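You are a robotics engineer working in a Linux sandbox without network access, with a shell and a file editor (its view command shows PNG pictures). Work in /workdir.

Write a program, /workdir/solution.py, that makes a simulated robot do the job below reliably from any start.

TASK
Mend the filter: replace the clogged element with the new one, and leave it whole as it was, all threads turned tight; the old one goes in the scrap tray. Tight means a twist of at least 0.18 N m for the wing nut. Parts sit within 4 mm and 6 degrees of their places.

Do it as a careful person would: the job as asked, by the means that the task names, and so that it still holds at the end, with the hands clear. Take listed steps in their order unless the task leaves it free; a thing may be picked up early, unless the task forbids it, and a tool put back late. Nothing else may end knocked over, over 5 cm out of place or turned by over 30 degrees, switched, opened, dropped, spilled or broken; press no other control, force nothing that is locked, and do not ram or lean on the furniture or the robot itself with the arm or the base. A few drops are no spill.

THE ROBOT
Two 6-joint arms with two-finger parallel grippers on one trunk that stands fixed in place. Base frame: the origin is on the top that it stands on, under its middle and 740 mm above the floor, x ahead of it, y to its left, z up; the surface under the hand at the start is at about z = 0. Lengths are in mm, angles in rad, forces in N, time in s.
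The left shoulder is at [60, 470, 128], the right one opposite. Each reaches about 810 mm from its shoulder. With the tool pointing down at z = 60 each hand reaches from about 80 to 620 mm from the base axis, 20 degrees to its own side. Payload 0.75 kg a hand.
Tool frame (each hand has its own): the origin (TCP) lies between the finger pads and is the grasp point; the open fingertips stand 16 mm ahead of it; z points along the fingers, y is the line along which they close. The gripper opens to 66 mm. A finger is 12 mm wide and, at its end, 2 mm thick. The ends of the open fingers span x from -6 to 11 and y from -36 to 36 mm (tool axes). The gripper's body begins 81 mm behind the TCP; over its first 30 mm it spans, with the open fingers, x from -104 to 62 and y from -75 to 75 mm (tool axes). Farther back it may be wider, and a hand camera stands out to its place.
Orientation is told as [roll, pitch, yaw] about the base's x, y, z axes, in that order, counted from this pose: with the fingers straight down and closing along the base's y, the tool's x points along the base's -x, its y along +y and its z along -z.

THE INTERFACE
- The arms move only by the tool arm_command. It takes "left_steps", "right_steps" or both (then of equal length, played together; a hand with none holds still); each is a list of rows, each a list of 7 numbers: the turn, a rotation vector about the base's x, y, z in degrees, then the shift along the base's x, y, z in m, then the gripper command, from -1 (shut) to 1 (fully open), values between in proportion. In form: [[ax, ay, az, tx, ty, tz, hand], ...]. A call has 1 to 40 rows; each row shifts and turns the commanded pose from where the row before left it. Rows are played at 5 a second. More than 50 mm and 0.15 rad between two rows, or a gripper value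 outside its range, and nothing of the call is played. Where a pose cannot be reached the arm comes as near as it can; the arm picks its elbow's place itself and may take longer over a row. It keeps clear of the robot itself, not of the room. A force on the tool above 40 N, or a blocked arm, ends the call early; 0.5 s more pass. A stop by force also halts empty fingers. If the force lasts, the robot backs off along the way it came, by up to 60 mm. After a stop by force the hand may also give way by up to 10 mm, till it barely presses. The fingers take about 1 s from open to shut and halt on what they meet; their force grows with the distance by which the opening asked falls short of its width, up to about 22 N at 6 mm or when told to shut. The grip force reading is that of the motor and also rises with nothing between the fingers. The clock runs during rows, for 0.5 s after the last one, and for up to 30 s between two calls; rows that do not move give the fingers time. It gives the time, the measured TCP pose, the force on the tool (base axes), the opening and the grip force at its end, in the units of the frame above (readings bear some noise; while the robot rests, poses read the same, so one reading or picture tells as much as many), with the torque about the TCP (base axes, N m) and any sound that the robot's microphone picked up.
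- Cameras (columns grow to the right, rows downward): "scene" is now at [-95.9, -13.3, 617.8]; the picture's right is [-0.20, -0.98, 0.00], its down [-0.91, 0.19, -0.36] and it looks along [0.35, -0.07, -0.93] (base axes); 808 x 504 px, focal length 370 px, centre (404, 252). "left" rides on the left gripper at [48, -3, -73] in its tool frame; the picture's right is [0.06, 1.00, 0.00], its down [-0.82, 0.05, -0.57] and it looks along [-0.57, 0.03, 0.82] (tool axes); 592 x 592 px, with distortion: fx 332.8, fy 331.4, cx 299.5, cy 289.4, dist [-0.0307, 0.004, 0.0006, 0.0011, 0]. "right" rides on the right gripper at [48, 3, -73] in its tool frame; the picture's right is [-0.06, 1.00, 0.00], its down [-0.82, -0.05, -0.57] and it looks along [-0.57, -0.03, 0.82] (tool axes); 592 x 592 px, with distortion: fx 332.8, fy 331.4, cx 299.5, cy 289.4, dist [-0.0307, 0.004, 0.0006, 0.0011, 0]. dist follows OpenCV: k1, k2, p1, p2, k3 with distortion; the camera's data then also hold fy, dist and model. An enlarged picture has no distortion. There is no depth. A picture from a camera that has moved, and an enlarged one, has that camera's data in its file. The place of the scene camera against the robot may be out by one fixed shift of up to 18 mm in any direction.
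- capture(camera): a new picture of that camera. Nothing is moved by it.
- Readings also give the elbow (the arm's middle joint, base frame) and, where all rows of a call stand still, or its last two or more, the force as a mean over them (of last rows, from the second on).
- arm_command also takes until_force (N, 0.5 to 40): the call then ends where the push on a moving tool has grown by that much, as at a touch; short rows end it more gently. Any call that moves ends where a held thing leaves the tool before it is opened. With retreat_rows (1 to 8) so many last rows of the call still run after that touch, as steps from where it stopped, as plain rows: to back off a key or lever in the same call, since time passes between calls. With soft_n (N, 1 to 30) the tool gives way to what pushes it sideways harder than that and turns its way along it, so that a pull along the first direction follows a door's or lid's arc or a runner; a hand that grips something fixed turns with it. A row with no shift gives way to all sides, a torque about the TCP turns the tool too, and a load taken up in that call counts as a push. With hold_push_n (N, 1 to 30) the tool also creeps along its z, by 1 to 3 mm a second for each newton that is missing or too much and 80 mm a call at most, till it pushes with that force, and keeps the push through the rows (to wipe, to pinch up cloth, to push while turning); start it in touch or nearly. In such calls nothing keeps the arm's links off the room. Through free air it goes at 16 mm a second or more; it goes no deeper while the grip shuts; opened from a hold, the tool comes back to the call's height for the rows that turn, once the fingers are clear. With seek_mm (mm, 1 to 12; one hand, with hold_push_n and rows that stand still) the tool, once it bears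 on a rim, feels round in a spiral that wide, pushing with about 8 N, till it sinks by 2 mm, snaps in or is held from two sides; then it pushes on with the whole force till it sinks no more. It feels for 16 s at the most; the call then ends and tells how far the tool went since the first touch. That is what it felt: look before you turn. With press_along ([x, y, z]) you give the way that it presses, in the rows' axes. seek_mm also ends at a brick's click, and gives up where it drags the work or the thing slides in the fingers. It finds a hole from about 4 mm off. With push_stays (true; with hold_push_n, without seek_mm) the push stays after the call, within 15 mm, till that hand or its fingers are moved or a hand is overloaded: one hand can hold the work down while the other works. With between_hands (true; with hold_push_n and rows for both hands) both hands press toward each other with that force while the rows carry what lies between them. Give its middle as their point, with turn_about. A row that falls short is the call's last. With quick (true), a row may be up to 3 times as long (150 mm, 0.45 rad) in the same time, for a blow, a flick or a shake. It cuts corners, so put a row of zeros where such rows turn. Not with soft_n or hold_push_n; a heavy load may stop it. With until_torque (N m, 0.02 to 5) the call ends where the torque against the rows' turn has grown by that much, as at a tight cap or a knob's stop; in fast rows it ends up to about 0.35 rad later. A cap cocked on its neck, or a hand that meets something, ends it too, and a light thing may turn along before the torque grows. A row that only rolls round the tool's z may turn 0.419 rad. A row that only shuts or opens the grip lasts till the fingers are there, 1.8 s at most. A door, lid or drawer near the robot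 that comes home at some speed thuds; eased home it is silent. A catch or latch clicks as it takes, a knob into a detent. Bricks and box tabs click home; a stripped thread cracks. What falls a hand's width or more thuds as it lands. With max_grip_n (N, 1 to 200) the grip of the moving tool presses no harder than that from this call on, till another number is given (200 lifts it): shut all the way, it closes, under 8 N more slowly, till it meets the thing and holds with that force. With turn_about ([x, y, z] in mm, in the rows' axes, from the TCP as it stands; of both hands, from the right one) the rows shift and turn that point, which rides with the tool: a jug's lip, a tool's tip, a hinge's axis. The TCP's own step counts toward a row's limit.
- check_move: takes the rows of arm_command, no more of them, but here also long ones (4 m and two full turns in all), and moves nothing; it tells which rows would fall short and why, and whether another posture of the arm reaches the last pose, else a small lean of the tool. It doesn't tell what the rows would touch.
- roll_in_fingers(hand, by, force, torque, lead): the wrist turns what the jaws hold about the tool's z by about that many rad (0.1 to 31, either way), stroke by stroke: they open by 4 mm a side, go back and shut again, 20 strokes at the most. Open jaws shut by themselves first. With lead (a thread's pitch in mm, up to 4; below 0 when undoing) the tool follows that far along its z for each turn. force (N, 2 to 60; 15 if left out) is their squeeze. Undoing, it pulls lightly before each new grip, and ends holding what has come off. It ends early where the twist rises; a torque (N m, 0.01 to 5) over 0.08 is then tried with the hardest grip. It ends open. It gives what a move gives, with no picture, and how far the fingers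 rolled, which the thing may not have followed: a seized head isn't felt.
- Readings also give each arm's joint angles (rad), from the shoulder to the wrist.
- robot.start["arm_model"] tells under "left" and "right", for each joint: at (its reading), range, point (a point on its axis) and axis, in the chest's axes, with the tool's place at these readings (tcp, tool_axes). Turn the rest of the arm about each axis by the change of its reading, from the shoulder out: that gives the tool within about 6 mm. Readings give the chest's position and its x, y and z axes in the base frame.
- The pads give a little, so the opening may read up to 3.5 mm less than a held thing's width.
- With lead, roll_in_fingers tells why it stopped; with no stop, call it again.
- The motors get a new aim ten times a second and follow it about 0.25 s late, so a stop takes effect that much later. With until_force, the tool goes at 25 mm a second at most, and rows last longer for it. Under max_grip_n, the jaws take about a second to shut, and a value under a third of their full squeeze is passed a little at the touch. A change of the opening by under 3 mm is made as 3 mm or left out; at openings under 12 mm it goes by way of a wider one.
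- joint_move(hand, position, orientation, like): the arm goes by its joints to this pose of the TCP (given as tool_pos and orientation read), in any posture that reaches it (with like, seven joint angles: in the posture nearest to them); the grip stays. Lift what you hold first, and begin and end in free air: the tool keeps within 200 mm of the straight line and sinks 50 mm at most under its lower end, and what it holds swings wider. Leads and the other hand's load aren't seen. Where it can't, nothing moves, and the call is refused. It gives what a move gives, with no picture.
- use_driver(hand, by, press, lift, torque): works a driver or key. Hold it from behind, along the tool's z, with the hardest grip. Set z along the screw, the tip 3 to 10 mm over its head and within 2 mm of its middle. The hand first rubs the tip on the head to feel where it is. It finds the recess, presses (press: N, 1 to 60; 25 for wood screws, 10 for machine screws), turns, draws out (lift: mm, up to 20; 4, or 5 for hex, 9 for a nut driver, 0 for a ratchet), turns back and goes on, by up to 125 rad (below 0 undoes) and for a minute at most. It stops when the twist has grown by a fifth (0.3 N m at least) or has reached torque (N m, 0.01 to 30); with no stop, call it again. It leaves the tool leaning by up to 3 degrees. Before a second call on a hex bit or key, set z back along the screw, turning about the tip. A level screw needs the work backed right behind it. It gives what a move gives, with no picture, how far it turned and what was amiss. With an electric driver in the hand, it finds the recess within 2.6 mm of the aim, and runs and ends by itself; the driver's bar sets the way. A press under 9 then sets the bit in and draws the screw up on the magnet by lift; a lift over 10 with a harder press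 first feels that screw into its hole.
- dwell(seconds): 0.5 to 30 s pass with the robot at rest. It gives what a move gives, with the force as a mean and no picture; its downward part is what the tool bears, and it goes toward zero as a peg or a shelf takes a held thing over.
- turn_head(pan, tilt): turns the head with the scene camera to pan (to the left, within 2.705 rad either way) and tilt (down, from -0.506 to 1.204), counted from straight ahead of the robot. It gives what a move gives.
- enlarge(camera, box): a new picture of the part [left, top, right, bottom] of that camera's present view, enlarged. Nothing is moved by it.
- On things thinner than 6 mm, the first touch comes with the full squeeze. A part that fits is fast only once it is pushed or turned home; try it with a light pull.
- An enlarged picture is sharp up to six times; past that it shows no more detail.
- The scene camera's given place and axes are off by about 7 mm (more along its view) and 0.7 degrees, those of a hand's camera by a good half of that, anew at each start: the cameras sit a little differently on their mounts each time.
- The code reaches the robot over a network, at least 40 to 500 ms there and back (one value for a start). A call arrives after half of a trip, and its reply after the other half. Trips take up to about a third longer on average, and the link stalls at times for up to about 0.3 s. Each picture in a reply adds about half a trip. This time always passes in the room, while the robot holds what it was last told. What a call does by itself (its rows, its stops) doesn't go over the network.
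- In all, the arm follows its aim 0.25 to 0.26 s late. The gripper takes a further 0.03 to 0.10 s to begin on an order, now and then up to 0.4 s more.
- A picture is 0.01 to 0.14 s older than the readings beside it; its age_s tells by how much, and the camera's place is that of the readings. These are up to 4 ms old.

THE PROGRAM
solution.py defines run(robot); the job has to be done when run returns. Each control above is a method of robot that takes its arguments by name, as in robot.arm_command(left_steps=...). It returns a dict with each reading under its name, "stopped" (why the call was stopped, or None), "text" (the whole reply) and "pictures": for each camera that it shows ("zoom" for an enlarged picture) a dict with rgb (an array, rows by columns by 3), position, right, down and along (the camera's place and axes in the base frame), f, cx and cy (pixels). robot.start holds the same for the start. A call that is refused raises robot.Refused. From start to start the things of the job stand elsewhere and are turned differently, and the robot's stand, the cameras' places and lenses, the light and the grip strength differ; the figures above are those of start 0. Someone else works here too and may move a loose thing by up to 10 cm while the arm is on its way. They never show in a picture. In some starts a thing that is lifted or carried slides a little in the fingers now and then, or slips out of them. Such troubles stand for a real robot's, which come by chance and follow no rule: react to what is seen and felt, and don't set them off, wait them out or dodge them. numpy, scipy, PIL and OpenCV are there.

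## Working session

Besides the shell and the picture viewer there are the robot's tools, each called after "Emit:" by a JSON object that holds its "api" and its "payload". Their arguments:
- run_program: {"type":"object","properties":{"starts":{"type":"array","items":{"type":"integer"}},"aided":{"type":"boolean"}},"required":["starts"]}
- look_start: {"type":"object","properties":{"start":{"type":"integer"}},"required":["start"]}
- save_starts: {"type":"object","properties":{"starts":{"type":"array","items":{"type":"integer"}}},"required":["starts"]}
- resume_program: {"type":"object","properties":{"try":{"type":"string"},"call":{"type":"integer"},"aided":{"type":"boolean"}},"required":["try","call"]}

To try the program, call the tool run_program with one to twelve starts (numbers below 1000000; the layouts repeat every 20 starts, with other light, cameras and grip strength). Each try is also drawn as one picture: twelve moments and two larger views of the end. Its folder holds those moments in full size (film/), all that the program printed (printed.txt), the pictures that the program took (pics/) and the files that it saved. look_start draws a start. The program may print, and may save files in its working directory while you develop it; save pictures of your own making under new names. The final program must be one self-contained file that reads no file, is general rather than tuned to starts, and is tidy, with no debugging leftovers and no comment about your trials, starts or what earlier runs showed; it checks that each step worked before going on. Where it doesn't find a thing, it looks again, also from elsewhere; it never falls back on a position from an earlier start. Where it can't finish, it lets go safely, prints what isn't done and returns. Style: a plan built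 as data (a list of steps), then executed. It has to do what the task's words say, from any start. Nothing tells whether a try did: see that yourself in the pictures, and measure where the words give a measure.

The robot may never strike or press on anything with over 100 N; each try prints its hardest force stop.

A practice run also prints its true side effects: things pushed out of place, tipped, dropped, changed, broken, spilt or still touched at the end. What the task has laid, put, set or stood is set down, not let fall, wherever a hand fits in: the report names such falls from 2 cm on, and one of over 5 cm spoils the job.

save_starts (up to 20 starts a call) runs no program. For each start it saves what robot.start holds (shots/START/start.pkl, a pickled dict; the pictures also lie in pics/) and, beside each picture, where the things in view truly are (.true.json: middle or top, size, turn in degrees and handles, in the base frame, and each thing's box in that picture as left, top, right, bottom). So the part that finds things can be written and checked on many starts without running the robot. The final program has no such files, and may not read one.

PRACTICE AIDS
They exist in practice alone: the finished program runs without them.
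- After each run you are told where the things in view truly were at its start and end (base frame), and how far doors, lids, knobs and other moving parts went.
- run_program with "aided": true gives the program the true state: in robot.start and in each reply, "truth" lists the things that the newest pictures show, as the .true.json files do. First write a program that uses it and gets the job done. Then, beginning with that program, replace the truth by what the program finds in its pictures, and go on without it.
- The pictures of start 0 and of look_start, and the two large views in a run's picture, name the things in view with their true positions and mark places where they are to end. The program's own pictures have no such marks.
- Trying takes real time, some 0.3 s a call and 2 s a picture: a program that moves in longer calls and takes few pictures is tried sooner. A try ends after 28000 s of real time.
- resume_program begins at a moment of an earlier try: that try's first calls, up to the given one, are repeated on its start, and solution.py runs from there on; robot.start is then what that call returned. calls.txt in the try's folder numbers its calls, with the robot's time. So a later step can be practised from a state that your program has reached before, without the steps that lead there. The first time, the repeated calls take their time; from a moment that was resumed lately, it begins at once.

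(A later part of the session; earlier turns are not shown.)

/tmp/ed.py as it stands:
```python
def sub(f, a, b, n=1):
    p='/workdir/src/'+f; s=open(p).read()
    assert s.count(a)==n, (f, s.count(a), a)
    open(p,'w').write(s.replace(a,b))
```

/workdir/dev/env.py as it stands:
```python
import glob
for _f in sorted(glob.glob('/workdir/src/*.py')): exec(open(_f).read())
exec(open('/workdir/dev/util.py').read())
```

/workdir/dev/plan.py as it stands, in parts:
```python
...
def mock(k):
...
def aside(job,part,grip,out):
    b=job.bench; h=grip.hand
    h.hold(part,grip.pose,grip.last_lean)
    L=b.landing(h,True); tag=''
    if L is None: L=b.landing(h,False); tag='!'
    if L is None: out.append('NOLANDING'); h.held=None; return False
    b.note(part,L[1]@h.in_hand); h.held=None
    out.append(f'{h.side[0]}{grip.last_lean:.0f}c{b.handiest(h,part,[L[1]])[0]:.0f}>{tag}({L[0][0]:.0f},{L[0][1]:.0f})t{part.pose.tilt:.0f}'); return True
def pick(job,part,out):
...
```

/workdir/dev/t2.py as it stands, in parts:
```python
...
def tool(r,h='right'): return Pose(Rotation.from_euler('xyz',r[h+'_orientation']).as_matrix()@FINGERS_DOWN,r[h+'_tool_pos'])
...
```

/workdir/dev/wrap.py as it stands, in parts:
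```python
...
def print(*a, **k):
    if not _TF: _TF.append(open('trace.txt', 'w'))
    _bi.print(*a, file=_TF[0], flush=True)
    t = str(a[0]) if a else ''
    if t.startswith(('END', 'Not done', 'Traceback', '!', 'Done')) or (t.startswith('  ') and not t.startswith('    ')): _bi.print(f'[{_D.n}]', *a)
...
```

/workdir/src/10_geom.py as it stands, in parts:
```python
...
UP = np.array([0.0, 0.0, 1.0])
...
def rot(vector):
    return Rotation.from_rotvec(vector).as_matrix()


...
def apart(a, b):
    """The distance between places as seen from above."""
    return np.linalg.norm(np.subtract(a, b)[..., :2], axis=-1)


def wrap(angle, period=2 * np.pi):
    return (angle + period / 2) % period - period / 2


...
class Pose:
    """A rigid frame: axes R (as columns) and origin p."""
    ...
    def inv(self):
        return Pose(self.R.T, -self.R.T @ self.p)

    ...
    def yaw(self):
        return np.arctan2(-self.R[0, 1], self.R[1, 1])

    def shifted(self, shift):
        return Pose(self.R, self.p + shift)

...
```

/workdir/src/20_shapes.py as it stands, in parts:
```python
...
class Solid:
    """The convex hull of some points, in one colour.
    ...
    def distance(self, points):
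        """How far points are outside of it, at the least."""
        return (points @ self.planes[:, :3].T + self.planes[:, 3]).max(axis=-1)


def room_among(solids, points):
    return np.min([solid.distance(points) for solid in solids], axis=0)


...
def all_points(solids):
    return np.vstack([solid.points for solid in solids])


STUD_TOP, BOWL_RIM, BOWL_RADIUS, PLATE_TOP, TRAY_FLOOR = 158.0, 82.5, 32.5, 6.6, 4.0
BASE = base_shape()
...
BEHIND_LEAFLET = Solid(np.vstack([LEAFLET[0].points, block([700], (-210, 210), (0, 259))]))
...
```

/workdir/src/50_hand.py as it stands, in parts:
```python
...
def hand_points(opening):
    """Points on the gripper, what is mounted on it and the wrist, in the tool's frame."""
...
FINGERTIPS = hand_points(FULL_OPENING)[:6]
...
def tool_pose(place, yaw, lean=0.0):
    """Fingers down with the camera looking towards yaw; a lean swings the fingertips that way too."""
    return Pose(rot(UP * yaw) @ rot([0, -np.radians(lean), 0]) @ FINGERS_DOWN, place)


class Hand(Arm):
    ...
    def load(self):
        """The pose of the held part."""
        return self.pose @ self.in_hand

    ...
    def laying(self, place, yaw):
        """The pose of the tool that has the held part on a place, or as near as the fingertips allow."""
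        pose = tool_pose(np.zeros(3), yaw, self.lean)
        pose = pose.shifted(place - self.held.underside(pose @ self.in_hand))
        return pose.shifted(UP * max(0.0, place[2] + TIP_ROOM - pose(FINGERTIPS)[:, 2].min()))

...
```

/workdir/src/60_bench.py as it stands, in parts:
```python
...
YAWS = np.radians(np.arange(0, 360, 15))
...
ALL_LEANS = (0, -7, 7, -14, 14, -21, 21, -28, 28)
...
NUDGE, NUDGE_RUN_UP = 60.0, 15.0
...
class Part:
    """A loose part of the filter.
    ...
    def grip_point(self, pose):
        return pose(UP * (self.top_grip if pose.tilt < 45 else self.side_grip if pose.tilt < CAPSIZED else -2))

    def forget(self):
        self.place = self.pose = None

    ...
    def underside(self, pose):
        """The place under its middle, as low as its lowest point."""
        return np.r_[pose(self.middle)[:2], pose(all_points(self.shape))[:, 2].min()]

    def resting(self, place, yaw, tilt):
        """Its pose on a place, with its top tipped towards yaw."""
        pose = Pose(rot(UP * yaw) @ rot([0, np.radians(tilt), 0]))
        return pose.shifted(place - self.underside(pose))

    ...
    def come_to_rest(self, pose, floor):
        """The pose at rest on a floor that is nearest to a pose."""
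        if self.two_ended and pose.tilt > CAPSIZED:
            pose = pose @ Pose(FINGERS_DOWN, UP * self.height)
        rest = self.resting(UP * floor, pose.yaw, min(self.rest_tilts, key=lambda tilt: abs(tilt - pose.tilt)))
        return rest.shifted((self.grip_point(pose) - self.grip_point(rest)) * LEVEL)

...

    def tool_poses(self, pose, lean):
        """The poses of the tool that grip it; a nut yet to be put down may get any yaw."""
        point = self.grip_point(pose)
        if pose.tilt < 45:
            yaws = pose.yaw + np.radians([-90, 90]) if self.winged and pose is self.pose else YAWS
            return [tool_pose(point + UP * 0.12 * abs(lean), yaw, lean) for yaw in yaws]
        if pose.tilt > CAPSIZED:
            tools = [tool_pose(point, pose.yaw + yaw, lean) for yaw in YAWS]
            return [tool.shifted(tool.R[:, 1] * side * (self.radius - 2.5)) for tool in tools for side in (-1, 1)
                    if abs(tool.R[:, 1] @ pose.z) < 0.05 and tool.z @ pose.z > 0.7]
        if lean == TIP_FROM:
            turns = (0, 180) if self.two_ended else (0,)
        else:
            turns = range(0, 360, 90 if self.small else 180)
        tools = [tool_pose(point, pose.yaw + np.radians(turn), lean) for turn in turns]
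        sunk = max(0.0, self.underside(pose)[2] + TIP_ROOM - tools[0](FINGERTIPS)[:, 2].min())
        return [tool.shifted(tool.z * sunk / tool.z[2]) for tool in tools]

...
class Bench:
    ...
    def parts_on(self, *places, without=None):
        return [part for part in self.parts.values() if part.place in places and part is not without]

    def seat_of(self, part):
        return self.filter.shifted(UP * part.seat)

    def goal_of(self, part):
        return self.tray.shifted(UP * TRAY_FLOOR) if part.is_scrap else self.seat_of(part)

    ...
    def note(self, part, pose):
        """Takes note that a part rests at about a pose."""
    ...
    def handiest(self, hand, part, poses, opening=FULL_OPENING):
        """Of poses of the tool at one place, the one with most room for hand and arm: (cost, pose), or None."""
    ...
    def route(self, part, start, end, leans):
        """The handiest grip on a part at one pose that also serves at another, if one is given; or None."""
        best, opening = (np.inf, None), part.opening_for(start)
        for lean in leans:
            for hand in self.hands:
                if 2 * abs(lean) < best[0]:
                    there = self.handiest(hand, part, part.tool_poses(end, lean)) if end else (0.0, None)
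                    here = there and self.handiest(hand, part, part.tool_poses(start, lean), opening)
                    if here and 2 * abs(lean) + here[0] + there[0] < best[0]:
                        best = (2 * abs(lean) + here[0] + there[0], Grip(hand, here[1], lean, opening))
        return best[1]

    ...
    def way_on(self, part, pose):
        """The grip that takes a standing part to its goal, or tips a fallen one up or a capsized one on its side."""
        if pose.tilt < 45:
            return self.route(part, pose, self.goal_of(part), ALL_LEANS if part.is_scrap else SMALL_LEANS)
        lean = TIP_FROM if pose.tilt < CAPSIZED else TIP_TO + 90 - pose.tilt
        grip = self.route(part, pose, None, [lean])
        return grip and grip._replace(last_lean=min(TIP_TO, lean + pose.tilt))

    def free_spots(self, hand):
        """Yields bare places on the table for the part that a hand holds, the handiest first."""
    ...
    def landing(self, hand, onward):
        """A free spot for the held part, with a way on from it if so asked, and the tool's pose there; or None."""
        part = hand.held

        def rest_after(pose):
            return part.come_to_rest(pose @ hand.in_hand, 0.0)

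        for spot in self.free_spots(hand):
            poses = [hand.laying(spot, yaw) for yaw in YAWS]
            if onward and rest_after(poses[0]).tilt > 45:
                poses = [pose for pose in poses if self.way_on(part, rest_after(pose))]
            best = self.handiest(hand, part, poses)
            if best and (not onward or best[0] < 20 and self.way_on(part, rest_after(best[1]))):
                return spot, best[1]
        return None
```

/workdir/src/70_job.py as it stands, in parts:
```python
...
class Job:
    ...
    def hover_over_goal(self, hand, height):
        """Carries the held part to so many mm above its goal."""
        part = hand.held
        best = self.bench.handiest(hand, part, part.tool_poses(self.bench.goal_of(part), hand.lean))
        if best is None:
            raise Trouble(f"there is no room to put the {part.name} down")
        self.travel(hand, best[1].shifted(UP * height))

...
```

```bash
cd /workdir && cat > /tmp/p3.py <<'E'
import sys; sys.argv.append('x')
exec(open('/workdir/dev/plan.py').read())
half=int(sys.argv[1]); rng=np.random.default_rng(half); cases=[]
for k in range(half,20,2):
  for rep in range(12):
    t0=time.time(); job=mock(k); b=job.bench; out=[]
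    name=["wing nut","spring","wing nut","wing nut","cover","new element"][rep%6]
    for n in {'wing nut':(),'cover':('wing nut',),'spring':('wing nut','cover'),'new element':('wing nut','cover','spring')}[name]:
        p=b.parts[n]; aside(job,p,b.route(p,p.pose,None,ALL_LEANS),[])
    b.note(b.parts['clogged element'],b.goal_of(b.parts['clogged element']))
    if name!='new element': b.note(b.parts['new element'],b.seat_of(b.parts['new element']))
    p=b.parts[name]; p.forget()
    while True:
        a=rng.uniform(0,7); place=b.filter.p+np.sqrt(rng.uniform(45**2,150**2))*np.array([np.cos(a),np.sin(a),0])
        on=np.all(np.abs(b.filter.inv(place)[:2])<(54,74))
        pose=p.resting(place+UP*(PLATE_TOP*on+0.5),rng.uniform(0,7),rng.choice(p.rest_tilts)); pts=pose(all_points(p.shape))
        if room_among(BASE,b.filter.inv(pts)).min()>0 and Solid(pts).distance(b.filter(all_points(BASE))).min()>0 and apart(place,0)>80 and all(apart(place,o.pose.p)>o.radius+p.radius+8 for o in b.parts_on('table')) and BEHIND_LEAFLET.distance(b.leaflet.inv(pts)).min()>0: break
    b.note(p,pose)
    cases.append((k,name,{n:(q.place,q.pose.R,q.pose.p) for n,q in b.parts.items()}))
pickle.dump(cases,open(f'/tmp/cases{half}.pkl','wb'))
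E
cat > /tmp/p4.py <<'E'
import sys; sys.argv.append('x')
exec(open('/workdir/dev/plan.py').read())
half=int(sys.argv[1]); res=[]; T=[]
if len(sys.argv)>3: exec(open(sys.argv[2]).read())
cases=pickle.load(open(f'/tmp/cases{half}.pkl','rb'))
only=pickle.load(open(f'/tmp/bad{half}.pkl','rb')) if len(sys.argv)>3 and not os.environ.get('ALL') else range(len(cases)); bad=[]
for i in only:
    k,name,P=cases[i]; t0=time.time(); job=mock(k); b=job.bench; out=[]
    for n,(pl,R_,p_) in P.items(): b.parts[n].place,b.parts[n].pose=pl,Pose(R_,p_)
    p=b.parts[name]; rel=b.filter.inv(p.pose(p.middle))[:2].round(); d=f'{name} at {rel} leaf {b.leaflet.inv(p.pose(p.middle))[0]+95:.0f} yaw {np.degrees(p.pose.yaw):.0f} tilt {p.pose.tilt:.0f}'
    ok=pick(job,p,out); res.append(ok); T.append(time.time()-t0)
    if not ok: bad.append(i); print(i,k,b.filter.p[:2],d,' '.join(out),f'{time.time()-t0:.1f}s',flush=True)
print('OK',sum(res),len(res),'time',np.mean(T),np.max(T))
if len(sys.argv)<=3: pickle.dump(bad,open(f'/tmp/bad{half}.pkl','wb'))
E
export OMP_NUM_THREADS=1; (python3 /tmp/p3.py 0 & python3 /tmp/p3.py 1; wait); (python3 /tmp/p4.py 0 > /tmp/o0 & python3 /tmp/p4.py 1 >/tmp/o1; wait); cat /tmp/o0 /tmp/o1
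```

```text
0 0 [ 150. -100.] wing nut at [-22. -84.] leaf -133 yaw 16 tilt 0 NOGRIP 1.3s
2 0 [ 150. -100.] wing nut at [ 29. -69.] leaf -81 yaw -14 tilt 0 NOGRIP 1.2s
3 0 [ 150. -100.] wing nut at [81. 96.] leaf -4 yaw -100 tilt 0 NUDGEl[65. 37.](0.3s) NUDGEl[65. 37.](0.5s) NUDGEl[19. 72.](0.4s) l0c8>(-80,100)t0 l0c6>(20,120)t0 l0c8>(-80,100)t0 l0c6>(20,120)t0 l0c8>(-80,100)t0 LOOP 12.6s
22 2 [250. 100.] cover at [ 72. -92.] leaf -39 yaw 38 tilt 90 NOGRIP 0.2s
51 8 [300. 100.] wing nut at [-17.  70.] leaf -177 yaw -75 tilt 119 NOGRIP 0.7s
63 10 [250. -50.] wing nut at [26. 40.] leaf -94 yaw 174 tilt 90 NOGRIP 0.7s
90 14 [350. -50.] wing nut at [48. 19.] leaf -104 yaw 27 tilt 90 NOGRIP 0.6s
94 14 [350. -50.] cover at [-73. -27.] leaf -227 yaw 13 tilt 90 NOGRIP 0.2s
102 16 [350. -50.] wing nut at [88. 13.] leaf -30 yaw -33 tilt 0 NOGRIP 1.0s
108 18 [250. -50.] wing nut at [38. 30.] leaf -96 yaw 149 tilt 119 NOGRIP 0.8s
110 18 [250. -50.] wing nut at [117. -12.] leaf -16 yaw 170 tilt 0 NOGRIP 1.0s
117 18 [250. -50.] wing nut at [103. -42.] leaf -30 yaw 34 tilt 0 NOGRIP 1.0s
OK 108 120 time 0.9217555562655131 12.629475831985474
7 1 [150.   0.] spring at [-28. -42.] leaf -167 yaw -90 tilt 0 NOGRIP 1.0s
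21 3 [150.   0.] wing nut at [-45. -18.] leaf -184 yaw -162 tilt 90 NOGRIP 0.6s
25 5 [250.   0.] spring at [ 29. -41.] leaf -41 yaw 179 tilt 0 NOGRIP 1.0s
33 5 [250.   0.] wing nut at [48. 14.] leaf -20 yaw 47 tilt 90 NOGRIP 0.2s
37 7 [200.   0.] spring at [-23. -62.] leaf -108 yaw 45 tilt 90 NOGRIP 0.7s
41 7 [200.   0.] new element at [ 39. 115.] leaf -13 yaw 79 tilt 90 NOGRIP 0.2s
44 7 [200.   0.] wing nut at [ 38. 103.] leaf -17 yaw 151 tilt 0 NOGRIP 0.8s
53 9 [250.   0.] new element at [   6. -105.] leaf -150 yaw 167 tilt 90 NOGRIP 0.3s
78 13 [ 300. -100.] wing nut at [ 98. -18.] leaf -22 yaw -158 tilt 90 NOGRIP 0.3s
80 13 [ 300. -100.] wing nut at [ 69. -68.] leaf -41 yaw -142 tilt 90 NUDGEr[19. 72.](0.2s) NOGRIP 0.6s
93 15 [300. -50.] wing nut at [82. 70.] leaf -21 yaw 119 tilt 119 NOGRIP 0.4s
99 17 [200.   0.] wing nut at [ 69. -17.] leaf -52 yaw -14 tilt 90 NOGRIP 0.4s
103 17 [200.   0.] spring at [ 33. -51.] leaf -88 yaw 55 tilt 90 NOGRIP 0.6s
OK 107 120 time 0.7028825918833415 1.8077125549316406
```

```bash
cd /workdir && cat > /tmp/e2.py <<'E'
exec(open('/tmp/ed.py').read())
sub('60_bench.py','''    def tool_poses(self, pose, lean):
        """The poses of the tool that grip it; a nut yet to be put down may get any yaw."""
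        point = self.grip_point(pose)
        if pose.tilt < 45:
            yaws = pose.yaw + np.radians([-90, 90]) if self.winged and pose is self.pose else YAWS
''','''    def tool_poses(self, pose, lean, any_yaw=False):
        """The poses of the tool that grip it at a pose, or at that pose with any yaw."""
        point = self.grip_point(pose)
        if pose.tilt < 45:
            yaws = pose.yaw + np.radians([-90, 90]) if self.winged and not any_yaw else YAWS
''')
sub('60_bench.py','part.tool_poses(end, lean)) if end','part.tool_poses(end, lean, True)) if end')
sub('70_job.py','part.tool_poses(self.bench.goal_of(part), hand.lean))','part.tool_poses(self.bench.goal_of(part), hand.lean, True))')
sub('60_bench.py','if onward and rest_after(poses[0]).tilt > 45:','if onward and (part.winged or rest_after(poses[0]).tilt > 45):')
E
python3 /tmp/e2.py; python3 dev/plan.py
cat > /tmp/v1.py <<'E'
def pushing_poses(self, yaw):
    way, points, foot = rot(UP * yaw)[:, 0], self.pose(all_points(self.shape)), self.underside(self.pose)
    tip = foot + UP * 9 - way * (((foot - points) @ way).max() + NUDGE_RUN_UP)
    tools = [tool_pose(np.zeros(3), yaw + turn, lean) for turn in YAWS[::2] for lean in (0,-14,14,-28,28,-42,42,-54,54)]
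    tools, body = [tool.shifted(tip - tool(FINGERTIPS).mean(axis=0)) for tool in tools], Solid(points)
    return [tool for tool in tools if body.distance(tool(hand_points(0))).min() > NUDGE_RUN_UP - 9]
Part.pushing_poses=pushing_poses
E
export OMP_NUM_THREADS=1; (python3 /tmp/p4.py 0 /tmp/v1.py > /tmp/o0 & python3 /tmp/p4.py 1 /tmp/v1.py >/tmp/o1; wait); cat /tmp/o0 /tmp/o1
```

```text
0 [ 150. -100.] |win r0c1>(0,-140)t0 |cov r0c0>(180,-280)t0 |spr r0c0>(-40,-240)t0 |clo l21 |new r0 |spr r0 |cov r0 |win r0 12.8s
1 [150.   0.] |win l0c5>(-20,120)t0 |cov r0c1>(-20,-140)t0 |spr r0c9>(220,-140)t0 |clo l0 |new r0 |spr r0 |cov r0 |win l0 5.9s
2 [250. 100.] |win l0c0>(100,100)t0 |cov l0c0>(80,220)t0 |spr l0c11>(240,240)t0 |clo l0 |new r0c0>(120,-20)t0 l0 |spr l0 |cov l0 |win l0 3.1s
3 [150.   0.] |win l0c5>(-20,120)t0 |cov r0c1>(-20,-140)t0 |spr r0c3>(240,-140)t0 |clo l0 |new r0 |spr r0 |cov r0 |win l0 6.1s
4 [250.   0.] |win l0c0>(100,80)t0 |cov r0c0>(220,-200)t0 |spr l0c11>(240,140)t0 |clo l0 |new r0 |spr l0 |cov r0 |win r0 4.0s
5 [250.   0.] |win l0c0>(100,80)t0 |cov r0c0>(200,-220)t0 |spr l0c11>(240,140)t0 |clo l0 |new r0 |spr l0 |cov r0 |win r0 4.0s
6 [250.  50.] |win l0c0>(100,80)t0 |cov l0c0>(60,200)t0 |spr l0c10>(180,180)t0 |clo l0 |new r14 |spr l0 |cov l0 |win l0 7.2s
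7 [200.   0.] |win r0c0>(200,-180)t0 |cov r0c1>(40,-120)t0 |spr r0c9>(140,-140)t0 |clo l0 |new r0 |spr r0 |cov r0 |win r0 4.0s
8 [300. 100.] |win l0c1>(160,100)t0 |cov l0c0>(120,240)t0 |spr l0c12>(300,240)t0 |clo l0 |new l7 |spr l0 |cov l0 |win l0 2.7s
9 [250.   0.] |win r0c0>(100,-80)t0 |cov l0c0>(100,80)t0 |spr l0c11>(240,140)t0 |clo l0 |new r0 |spr l0 |cov l0 |win l0 4.2s
10 [250. -50.] |win r0c0>(100,-80)t0 |cov r0c0>(140,-240)t0 |spr r0c7>(140,-140)t0 |clo l14 |new r0 |spr r0 |cov r0 |win r0 8.5s
11 [200.   0.] |win l0c1>(40,120)t0 |cov l0c0>(380,220)t0 |spr l0c11>(200,140)t0 |clo l0 |new r0 |spr l0 |cov l0 |win l0 4.2s
12 [200.   0.] |win r0c0>(200,-180)t0 |cov l0c1>(20,140)t0 |spr r0c5>(120,-140)t0 |clo l0 |new r0 |spr r0 |cov l0 |win r0 4.3s
13 [ 300. -100.] |win r0c0>(280,-280)t0 |cov r0c0>(140,-40)t0 |spr r0c3>(180,-280)t0 |clo l28 |new r0 |spr r0 |cov r0 |win r0 4.7s
14 [350. -50.] |win r0c0>(200,-100)t0 |cov r0c0>(400,-240)t0 |spr r0c2>(160,-200)t0 |clo l21 |new r0 |spr r0 |cov r0 |win r0 4.5s
15 [300. -50.] |win r0c0>(140,-80)t0 |cov r0c0>(140,-220)t0 |spr r0c2>(340,-260)t0 |clo l21 |new r0 |spr r0 |cov r0 |win r0 11.4s
16 [350. -50.] |win r0c0>(200,-60)t0 |cov r0c0>(340,-240)t0 |spr r0c8>(240,-120)t0 |clo l21 |new r0 |spr r0 |cov r0 |win r0 4.7s
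17 [200.   0.] |win r0c3>(220,-160)t0 |cov r0c1>(-20,-140)t0 |spr r0c0>(140,-240)t0 |clo l0 |new r0 |spr r0 |cov r0 |win r0 7.7s
18 [250. -50.] |win r0c0>(100,-80)t0 |cov r0c0>(140,-240)t0 |spr r0c7>(140,-140)t0 |clo l14 |new r0 |spr r0 |cov r0 |win r0 8.6s
19 [200.   0.] |win l0c1>(40,120)t0 |cov l0c0>(380,200)t0 |spr l0c11>(200,140)t0 |clo l0 |new r0 |spr l0 |cov l0 |win l0 4.2s
0 0 [ 150. -100.] wing nut at [-22. -84.] leaf -133 yaw 16 tilt 0 NOGRIP 2.1s
2 0 [ 150. -100.] wing nut at [ 29. -69.] leaf -81 yaw -14 tilt 0 NOGRIP 2.1s
22 2 [250. 100.] cover at [ 72. -92.] leaf -39 yaw 38 tilt 90 NOGRIP 0.4s
51 8 [300. 100.] wing nut at [-17.  70.] leaf -177 yaw -75 tilt 119 NOGRIP 2.1s
63 10 [250. -50.] wing nut at [26. 40.] leaf -94 yaw 174 tilt 90 NOGRIP 2.1s
102 16 [350. -50.] wing nut at [88. 13.] leaf -30 yaw -33 tilt 0 NOGRIP 1.4s
108 18 [250. -50.] wing nut at [38. 30.] leaf -96 yaw 149 tilt 119 NOGRIP 2.1s
110 18 [250. -50.] wing nut at [117. -12.] leaf -16 yaw 170 tilt 0 NOGRIP 1.5s
OK 4 12 time 7.168443659941356 62.79789400100708
7 1 [150.   0.] spring at [-28. -42.] leaf -167 yaw -90 tilt 0 NOGRIP 1.7s
21 3 [150.   0.] wing nut at [-45. -18.] leaf -184 yaw -162 tilt 90 NOGRIP 1.5s
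25 5 [250.   0.] spring at [ 29. -41.] leaf -41 yaw 179 tilt 0 NOGRIP 1.1s
33 5 [250.   0.] wing nut at [48. 14.] leaf -20 yaw 47 tilt 90 NOGRIP 0.4s
37 7 [200.   0.] spring at [-23. -62.] leaf -108 yaw 45 tilt 90 NOGRIP 1.4s
41 7 [200.   0.] new element at [ 39. 115.] leaf -13 yaw 79 tilt 90 NOGRIP 0.3s
44 7 [200.   0.] wing nut at [ 38. 103.] leaf -17 yaw 151 tilt 0 NOGRIP 1.5s
78 13 [ 300. -100.] wing nut at [ 98. -18.] leaf -22 yaw -158 tilt 90 NOGRIP 0.8s
80 13 [ 300. -100.] wing nut at [ 69. -68.] leaf -41 yaw -142 tilt 90 NUDGEr[19. 72.](0.5s) NOGRIP 1.4s
93 15 [300. -50.] wing nut at [82. 70.] leaf -21 yaw 119 tilt 119 NOGRIP 0.8s
99 17 [200.   0.] wing nut at [ 69. -17.] leaf -52 yaw -14 tilt 90 NOGRIP 0.9s
103 17 [200.   0.] spring at [ 33. -51.] leaf -88 yaw 55 tilt 90 NOGRIP 1.2s
OK 1 13 time 1.1244645852309008 1.8072686195373535
```

```bash
cd /workdir && diff -r /tmp/src_bak7 src; cat > /tmp/e3.py <<'E'
exec(open('/tmp/ed.py').read())
s=open('/workdir/src/60_bench.py').read()
a=s.index('        part = hand.held\n\n        def rest_after'); 
s=s[:a]+'''        part = hand.held
        for spot in self.free_spots(hand):
            poses = [hand.laying(spot, yaw) for yaw in YAWS]
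            while (best := self.handiest(hand, part, poses)) and (best[0] < 20 or not onward):
                rest = part.come_to_rest(best[1] @ hand.in_hand, 0.0)
                if not onward or self.way_on(part, rest):
                    return spot, best[1]
                yaw_matters = part.winged or rest.tilt > 45
                poses = [pose for pose in poses if yaw_matters and abs(wrap(pose.yaw - best[1].yaw)) > 0.3]
        return None
'''
open('/workdir/src/60_bench.py','w').write(s)
E
python3 /tmp/e3.py; python3 dev/plan.py
```

```text
diff -r /tmp/src_bak7/20_shapes.py src/20_shapes.py
46c46
<     return solids + [Solid(lathe((40.5, 30), (40.5, 75)), "light", 0), Solid(lathe((38, 77)), "dark"),
---
>     return solids + [Solid(lathe((40.5, 30), (40.5, 75)), "light", 0), Solid(lathe((38, 77)), "dark", 0.3),
diff -r /tmp/src_bak7/60_bench.py src/60_bench.py
120,121c120,121
<     def tool_poses(self, pose, lean):
<         """The poses of the tool that grip it; a nut yet to be put down may get any yaw."""
---
>     def tool_poses(self, pose, lean, any_yaw=False):
>         """The poses of the tool that grip it at a pose, or at that pose with any yaw."""
124c124
<             yaws = pose.yaw + np.radians([-90, 90]) if self.winged and pose is self.pose else YAWS
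---
>             yaws = pose.yaw + np.radians([-90, 90]) if self.winged and not any_yaw else YAWS
347c347
<                     there = self.handiest(hand, part, part.tool_poses(end, lean)) if end else (0.0, None)
---
>                     there = self.handiest(hand, part, part.tool_poses(end, lean, True)) if end else (0.0, None)
407c407
<             if onward and rest_after(poses[0]).tilt > 45:
---
>             if onward and (part.winged or rest_after(poses[0]).tilt > 45):
diff -r /tmp/src_bak7/70_job.py src/70_job.py
103c103,104
<         found, share = locate(view, bodies + hand.bodies, 0, [bench.filter], doubt, [15, 15, 15, 4, 4, 4], UP * 70)
---
>         starts = [bench.filter] + [bench.filter.shifted(shift) for shift in lathe((24, 0), sides=6) if doubt > 30]
>         found, share = locate(view, bodies + hand.bodies, 0, starts, doubt, [15, 15, 15, 4, 4, 4], UP * 70)
236c237
<         best = self.bench.handiest(hand, part, part.tool_poses(self.bench.goal_of(part), hand.lean))
---
>         best = self.bench.handiest(hand, part, part.tool_poses(self.bench.goal_of(part), hand.lean, True))
0 [ 150. -100.] |win r0c1>(0,-140)t0 |cov r0c0>(180,-280)t0 |spr r0c0>(-40,-240)t0 |clo l21 |new r0 |spr r0 |cov r0 |win r0 5.5s
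1 [150.   0.] |win l0c5>(-20,120)t0 |cov r0c1>(-20,-140)t0 |spr r0c9>(220,-140)t0 |clo l0 |new r0 |spr r0 |cov r0 |win l0 1.7s
2 [250. 100.] |win l0c0>(100,100)t0 |cov l0c0>(80,220)t0 |spr l0c11>(240,240)t0 |clo l0 |new r0c0>(120,-20)t0 l0 |spr l0 |cov l0 |win l0 2.0s
3 [150.   0.] |win l0c5>(-20,120)t0 |cov r0c1>(-20,-140)t0 |spr r0c3>(240,-140)t0 |clo l0 |new r0 |spr r0 |cov r0 |win l0 1.7s
4 [250.   0.] |win l0c0>(100,80)t0 |cov r0c0>(220,-200)t0 |spr l0c11>(240,140)t0 |clo l0 |new r0 |spr l0 |cov r0 |win r0 1.7s
5 [250.   0.] |win l0c0>(100,80)t0 |cov r0c0>(200,-220)t0 |spr l0c11>(240,140)t0 |clo l0 |new r0 |spr l0 |cov r0 |win r0 1.7s
6 [250.  50.] |win l0c0>(100,80)t0 |cov l0c0>(60,200)t0 |spr l0c10>(180,180)t0 |clo l0 |new r14 |spr l0 |cov l0 |win l0 2.7s
7 [200.   0.] |win r0c0>(200,-180)t0 |cov r0c1>(40,-120)t0 |spr r0c9>(140,-140)t0 |clo l0 |new r0 |spr r0 |cov r0 |win r0 1.6s
8 [300. 100.] |win l0c1>(160,100)t0 |cov l0c0>(120,240)t0 |spr l0c12>(300,240)t0 |clo l0 |new l7 |spr l0 |cov l0 |win l0 1.3s
9 [250.   0.] |win r0c0>(100,-80)t0 |cov l0c0>(100,80)t0 |spr l0c11>(240,140)t0 |clo l0 |new r0 |spr l0 |cov l0 |win l0 1.5s
10 [250. -50.] |win r0c0>(100,-80)t0 |cov r0c0>(140,-240)t0 |spr r0c7>(140,-140)t0 |clo l14 |new r0 |spr r0 |cov r0 |win r0 3.3s
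11 [200.   0.] |win l0c1>(40,120)t0 |cov l0c0>(380,220)t0 |spr l0c11>(200,140)t0 |clo l0 |new r0 |spr l0 |cov l0 |win l0 1.6s
12 [200.   0.] |win r0c0>(200,-180)t0 |cov l0c1>(20,140)t0 |spr r0c5>(120,-140)t0 |clo l0 |new r0 |spr r0 |cov l0 |win r0 1.6s
13 [ 300. -100.] |win r0c0>(280,-280)t0 |cov r0c0>(140,-40)t0 |spr r0c3>(180,-280)t0 |clo l28 |new r0 |spr r0 |cov r0 |win r0 3.1s
14 [350. -50.] |win r0c0>(200,-100)t0 |cov r0c0>(400,-240)t0 |spr r0c2>(160,-200)t0 |clo l21 |new r0 |spr r0 |cov r0 |win r0 3.2s
15 [300. -50.] |win r0c0>(140,-80)t0 |cov r0c0>(140,-220)t0 |spr r0c2>(340,-260)t0 |clo l21 |new r0 |spr r0 |cov r0 |win r0 4.5s
16 [350. -50.] |win r0c0>(200,-60)t0 |cov r0c0>(340,-240)t0 |spr r0c8>(240,-120)t0 |clo l21 |new r0 |spr r0 |cov r0 |win r0 3.0s
17 [200.   0.] |win r0c3>(220,-160)t0 |cov r0c1>(-20,-140)t0 |spr r0c0>(140,-240)t0 |clo l0 |new r0 |spr r0 |cov r0 |win r0 1.6s
18 [250. -50.] |win r0c0>(100,-80)t0 |cov r0c0>(140,-240)t0 |spr r0c7>(140,-140)t0 |clo l14 |new r0 |spr r0 |cov r0 |win r0 3.2s
19 [200.   0.] |win l0c1>(40,120)t0 |cov l0c0>(380,200)t0 |spr l0c11>(200,140)t0 |clo l0 |new r0 |spr l0 |cov l0 |win l0 1.6s
```

```bash
cd /workdir && ls && wc -l src/*.py && cat mk.sh && cat src/50_hand.py
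```

```text
dev
mk.sh
pics
runs
shots
solution.py
src
start0
tools
   84 src/10_geom.py
  107 src/20_shapes.py
  316 src/30_vision.py
  218 src/40_arm.py
  176 src/50_hand.py
  409 src/60_bench.py
  458 src/70_job.py
   43 src/90_main.py
 1811 total
#!/bin/sh
# mk.sh            -> final program;  mk.sh dev [extra.py] -> with the logging wrapper
cd /workdir
if [ "$1" = dev ]; then cat src/*.py dev/wrap.py $2 > solution.py; else cat src/*.py > solution.py; fi
python3 -c "import ast;ast.parse(open('solution.py').read())" && wc -l solution.py


@lru_cache
def hand_points(opening):
    """Points on the gripper, what is mounted on it and the wrist, in the tool's frame."""
    fingers = [block(np.linspace(*xs, 3), (-opening / 2 - y, opening / 2 + y), [z]) for xs, y, z in (
        ((-6, 11), 3, 16), ((-16, 13), 13, -5), ((-26, 15), 23, -25), ((-35, 25), 33, -55))]
    rail = block((-35, 0, 30), np.linspace(-75, 75, 10), (-81, -111))
    bracket = [block([x], (-23, 0, 23), [z]) for x, z in ((-52, -90), (-70, -81), (-88, -93), (-106, -105), (-100, -135))]
    camera = block((44, 62), (-12, 12), (-66, -90))
    return np.vstack(fingers + bracket + [rail, camera, lathe((40, -150), (55, -200), (55, -240), sides=10)])


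FINGERTIPS = hand_points(FULL_OPENING)[:6]
TIP_ROOM = 3.0
HEIGHT_DOUBT = 5.0
MOST_PIXELS_A_MM = 5.0


def tool_pose(place, yaw, lean=0.0):
    """Fingers down with the camera looking towards yaw; a lean swings the fingertips that way too."""
    return Pose(rot(UP * yaw) @ rot([0, -np.radians(lean), 0]) @ FINGERS_DOWN, place)


class Hand(Arm):
    """An arm with its camera, and what the pictures have told about the errors of its readings."""

    def __init__(self, link, side):
        super().__init__(link, side)
        self.wide = View(link.state["pictures"][side])
        self.lens, self.lens_share = self.read_pose.inv @ self.wide.camera, 0.0
        self.gains = self.wide.gains
        self.skew, self.offset, self.trim = np.eye(3), np.zeros(3), 0.0
        self.held, self.gripped, self.in_hand, self.lean, self.grip_width = None, None, None, 0, 0.0
        self.knows_filter = self.resting = False

    # -------- where it is

    def skew_at(self, place):
        heading = rot(UP * self.bearing(place))
        return heading @ self.skew @ heading.T

    @property
    def pose(self):
        read = self.read_pose
        return Pose(self.skew_at(read.p) @ read.R, read.p + self.offset)

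    def as_read(self, pose):
        return Pose(self.skew_at(pose.p - self.offset).T @ pose.R, pose.p - self.offset)

    def correct(self, move):
        """Takes note that the tool truly is at move @ pose."""
        true, read = move @ self.pose, self.read_pose
        heading = rot(UP * self.bearing(read.p))
        self.skew, self.offset, self.trim = heading.T @ true.R @ read.R.T @ heading, true.p - read.p, 0.0

    def trim_height(self, by):
        """Takes note that the tool is higher than thought, as far as that can be. Returns what is left over."""
        taken = np.clip(self.trim + by, -HEIGHT_DOUBT, HEIGHT_DOUBT) - self.trim
        self.offset, self.trim = self.offset + UP * taken, self.trim + taken
        return by - taken

    # -------- what it holds

    @property
    def load(self):
        """The pose of the held part."""
        return self.pose @ self.in_hand

    def outline(self, pose, loaded=True, opening=FULL_OPENING):
        """Points on the hand, on the forearm and on what is held, with the tool at a pose."""
        wrist = pose([0, 0, -200])
        forearm = wrist - UP * 45 + np.outer((50, 100), unit((self.shoulder - wrist) * LEVEL))
        load = [pose(self.in_hand(self.held.envelope))] if self.held and loaded else []
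        return np.vstack([pose(hand_points(opening)), forearm] + load)

    def hold(self, part, gripped_at, lean):
        """Takes note of a part, which fingers shut across its axis set square, and of the lean to put it down with."""
        grip = gripped_at.inv @ part.pose
        if abs(grip.z[1]) < 0.5:
            grip = Pose(swing(grip.z, grip.z * [1, 0, 1]) @ grip.R, grip.p * [1, part.capsized, 1])
        self.gripped = self.in_hand = grip
        self.held, self.lean, self.grip_width = part, lean, self.opening
        part.place, part.retakes, part.misses = "hand", 0, []

    def see_load(self, view):
        """Sees how far the held part has slid between the pads, and whether it has clearly tipped."""
        view, middle = view.taken_from(self.lens), self.held.middle
        bodies = [(self.held.shape, self.in_hand), (finger_shape(self.opening), Pose())]
        slid, share = locate(view, bodies, 0, [self.in_hand], 8, [3, 1, 3, 0.5, 0.5, 3], middle)
        if share < 0.85:
            starts = [self.gripped.turned(rot([0, tip, 0]), np.zeros(3)) for tip in (0, -0.2, 0.2)]
            tipped, tipped_share = locate(view, bodies, 0, starts, 8, [3, 1, 3, 1, 3, 3], middle)
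            change = np.linalg.norm(tipped(self.held.envelope) - slid(self.held.envelope), axis=1).max()
            if tipped_share > share + 0.12 and change > 6:
                slid, share = tipped, tipped_share
        if share > GOOD_SHARE:
            self.in_hand = slid.shifted([self.held.nearer, 0, 0])

    def holding_at(self, place):
        """The pose of the tool that has the held part upright with its foot at a place."""
        load = self.load
        return self.pose.turned(swing(load.z, UP), load.p).shifted(place - load.p)

    def laying(self, place, yaw):
        """The pose of the tool that has the held part on a place, or as near as the fingertips allow."""
        pose = tool_pose(np.zeros(3), yaw, self.lean)
        pose = pose.shifted(place - self.held.underside(pose @ self.in_hand))
        return pose.shifted(UP * max(0.0, place[2] + TIP_ROOM - pose(FINGERTIPS)[:, 2].min()))

    # -------- short moves

    def go(self, goal, **options):
        """Moves straight to a pose nearby."""
        return self.through([self.joints_for(self.as_read(goal), self.joints)], **options)

    def settle(self, goal, across=0.8, along=2.0, tries=4, **options):
        """Moves to a pose nearby until it is there within so many mm across and along the vertical."""
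        sag = self.sag
        for attempt in range(tries):
            miss = self.pose.p - goal.p
            turn = np.linalg.norm(rotvec(self.pose.R @ goal.R.T))
            if np.hypot(*miss[:2]) < across and abs(miss[2]) < along and turn < 0.025:
                break
            if self.go(goal, **options) or attempt > 0 and np.linalg.norm(self.pose.p - goal.p) > 10:
                self.sag = sag
                raise Trouble("the hand met something on its way")

    def touch_down(self, goal):
        """Goes down to a pose, but not beyond a touch; tells whether it touched something."""
        for _ in range(6):
            before = self.pose.p[2]
            if not self.go(goal, step=2.5, free=False, until_force=6):
                return self.pose.p[2] > goal.p[2] + 4
            if before - self.pose.p[2] < 0.8:
                return True
        return True

    def ease_to(self, goal, stride=6.0):
        """Goes up or down to a pose in short strides while the soft arm follows; tells whether it did to the end."""
        rise = goal.p[2] - self.pose.p[2]
        for left in np.linspace(rise, 0, int(abs(rise) / stride) + 2)[1:]:
            aim, before = goal.shifted(-UP * left), self.pose.p[2]
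            stopped = self.go(aim, step=stride / 2, free=False)
            lag, gain = (aim.p[2] - self.pose.p[2]) * np.sign(rise), (self.pose.p[2] - before) * np.sign(rise)
            if stopped or lag > max(stride - 1, 2 * gain):
                return False
        return True

    # -------- its camera

    def view(self, box=None):
        view = View(self.link.picture(self.side, box), self.gains)
        view.camera, self.gains = self.pose @ self.lens, view.gains
        return view

    def look(self, points, margin, most_pixels_a_mm=MOST_PIXELS_A_MM):
        """An enlarged picture of some points and so many mm around them."""
        wide = self.wide.taken_from(self.pose @ self.lens)
        scale = wide.f / max(wide.camera.inv(points)[:, 2].mean(), 60)
        return self.view(box_around(wide, points, margin * scale + 12, max(0.42, scale / most_pixels_a_mm)))

    @property
    def bodies(self):
        """What rides in front of the camera: the held part, then the fingers."""
        load = [(self.held.shape, self.load)] if self.held else []
        return load + [(finger_shape(self.opening), self.pose)]

    def find_lens(self):
        """Finds where the camera sits from how it sees the open fingers, until it has had a clear view of them."""
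        if self.lens_share > 0.8:
            return
        view = self.look(self.pose(block((-20, 12), (-42, 42), (16, -5))), 6, np.inf)
        fingers, share = locate(view, self.bodies, 0, [self.pose], 12, [5, 5, 5, 0.4, 0.4, 0.4], np.array([0, 0, 16.0]))
        if share > max(self.lens_share, 0.4):
            self.lens, self.lens_share = fingers.inv @ view.camera, share
```

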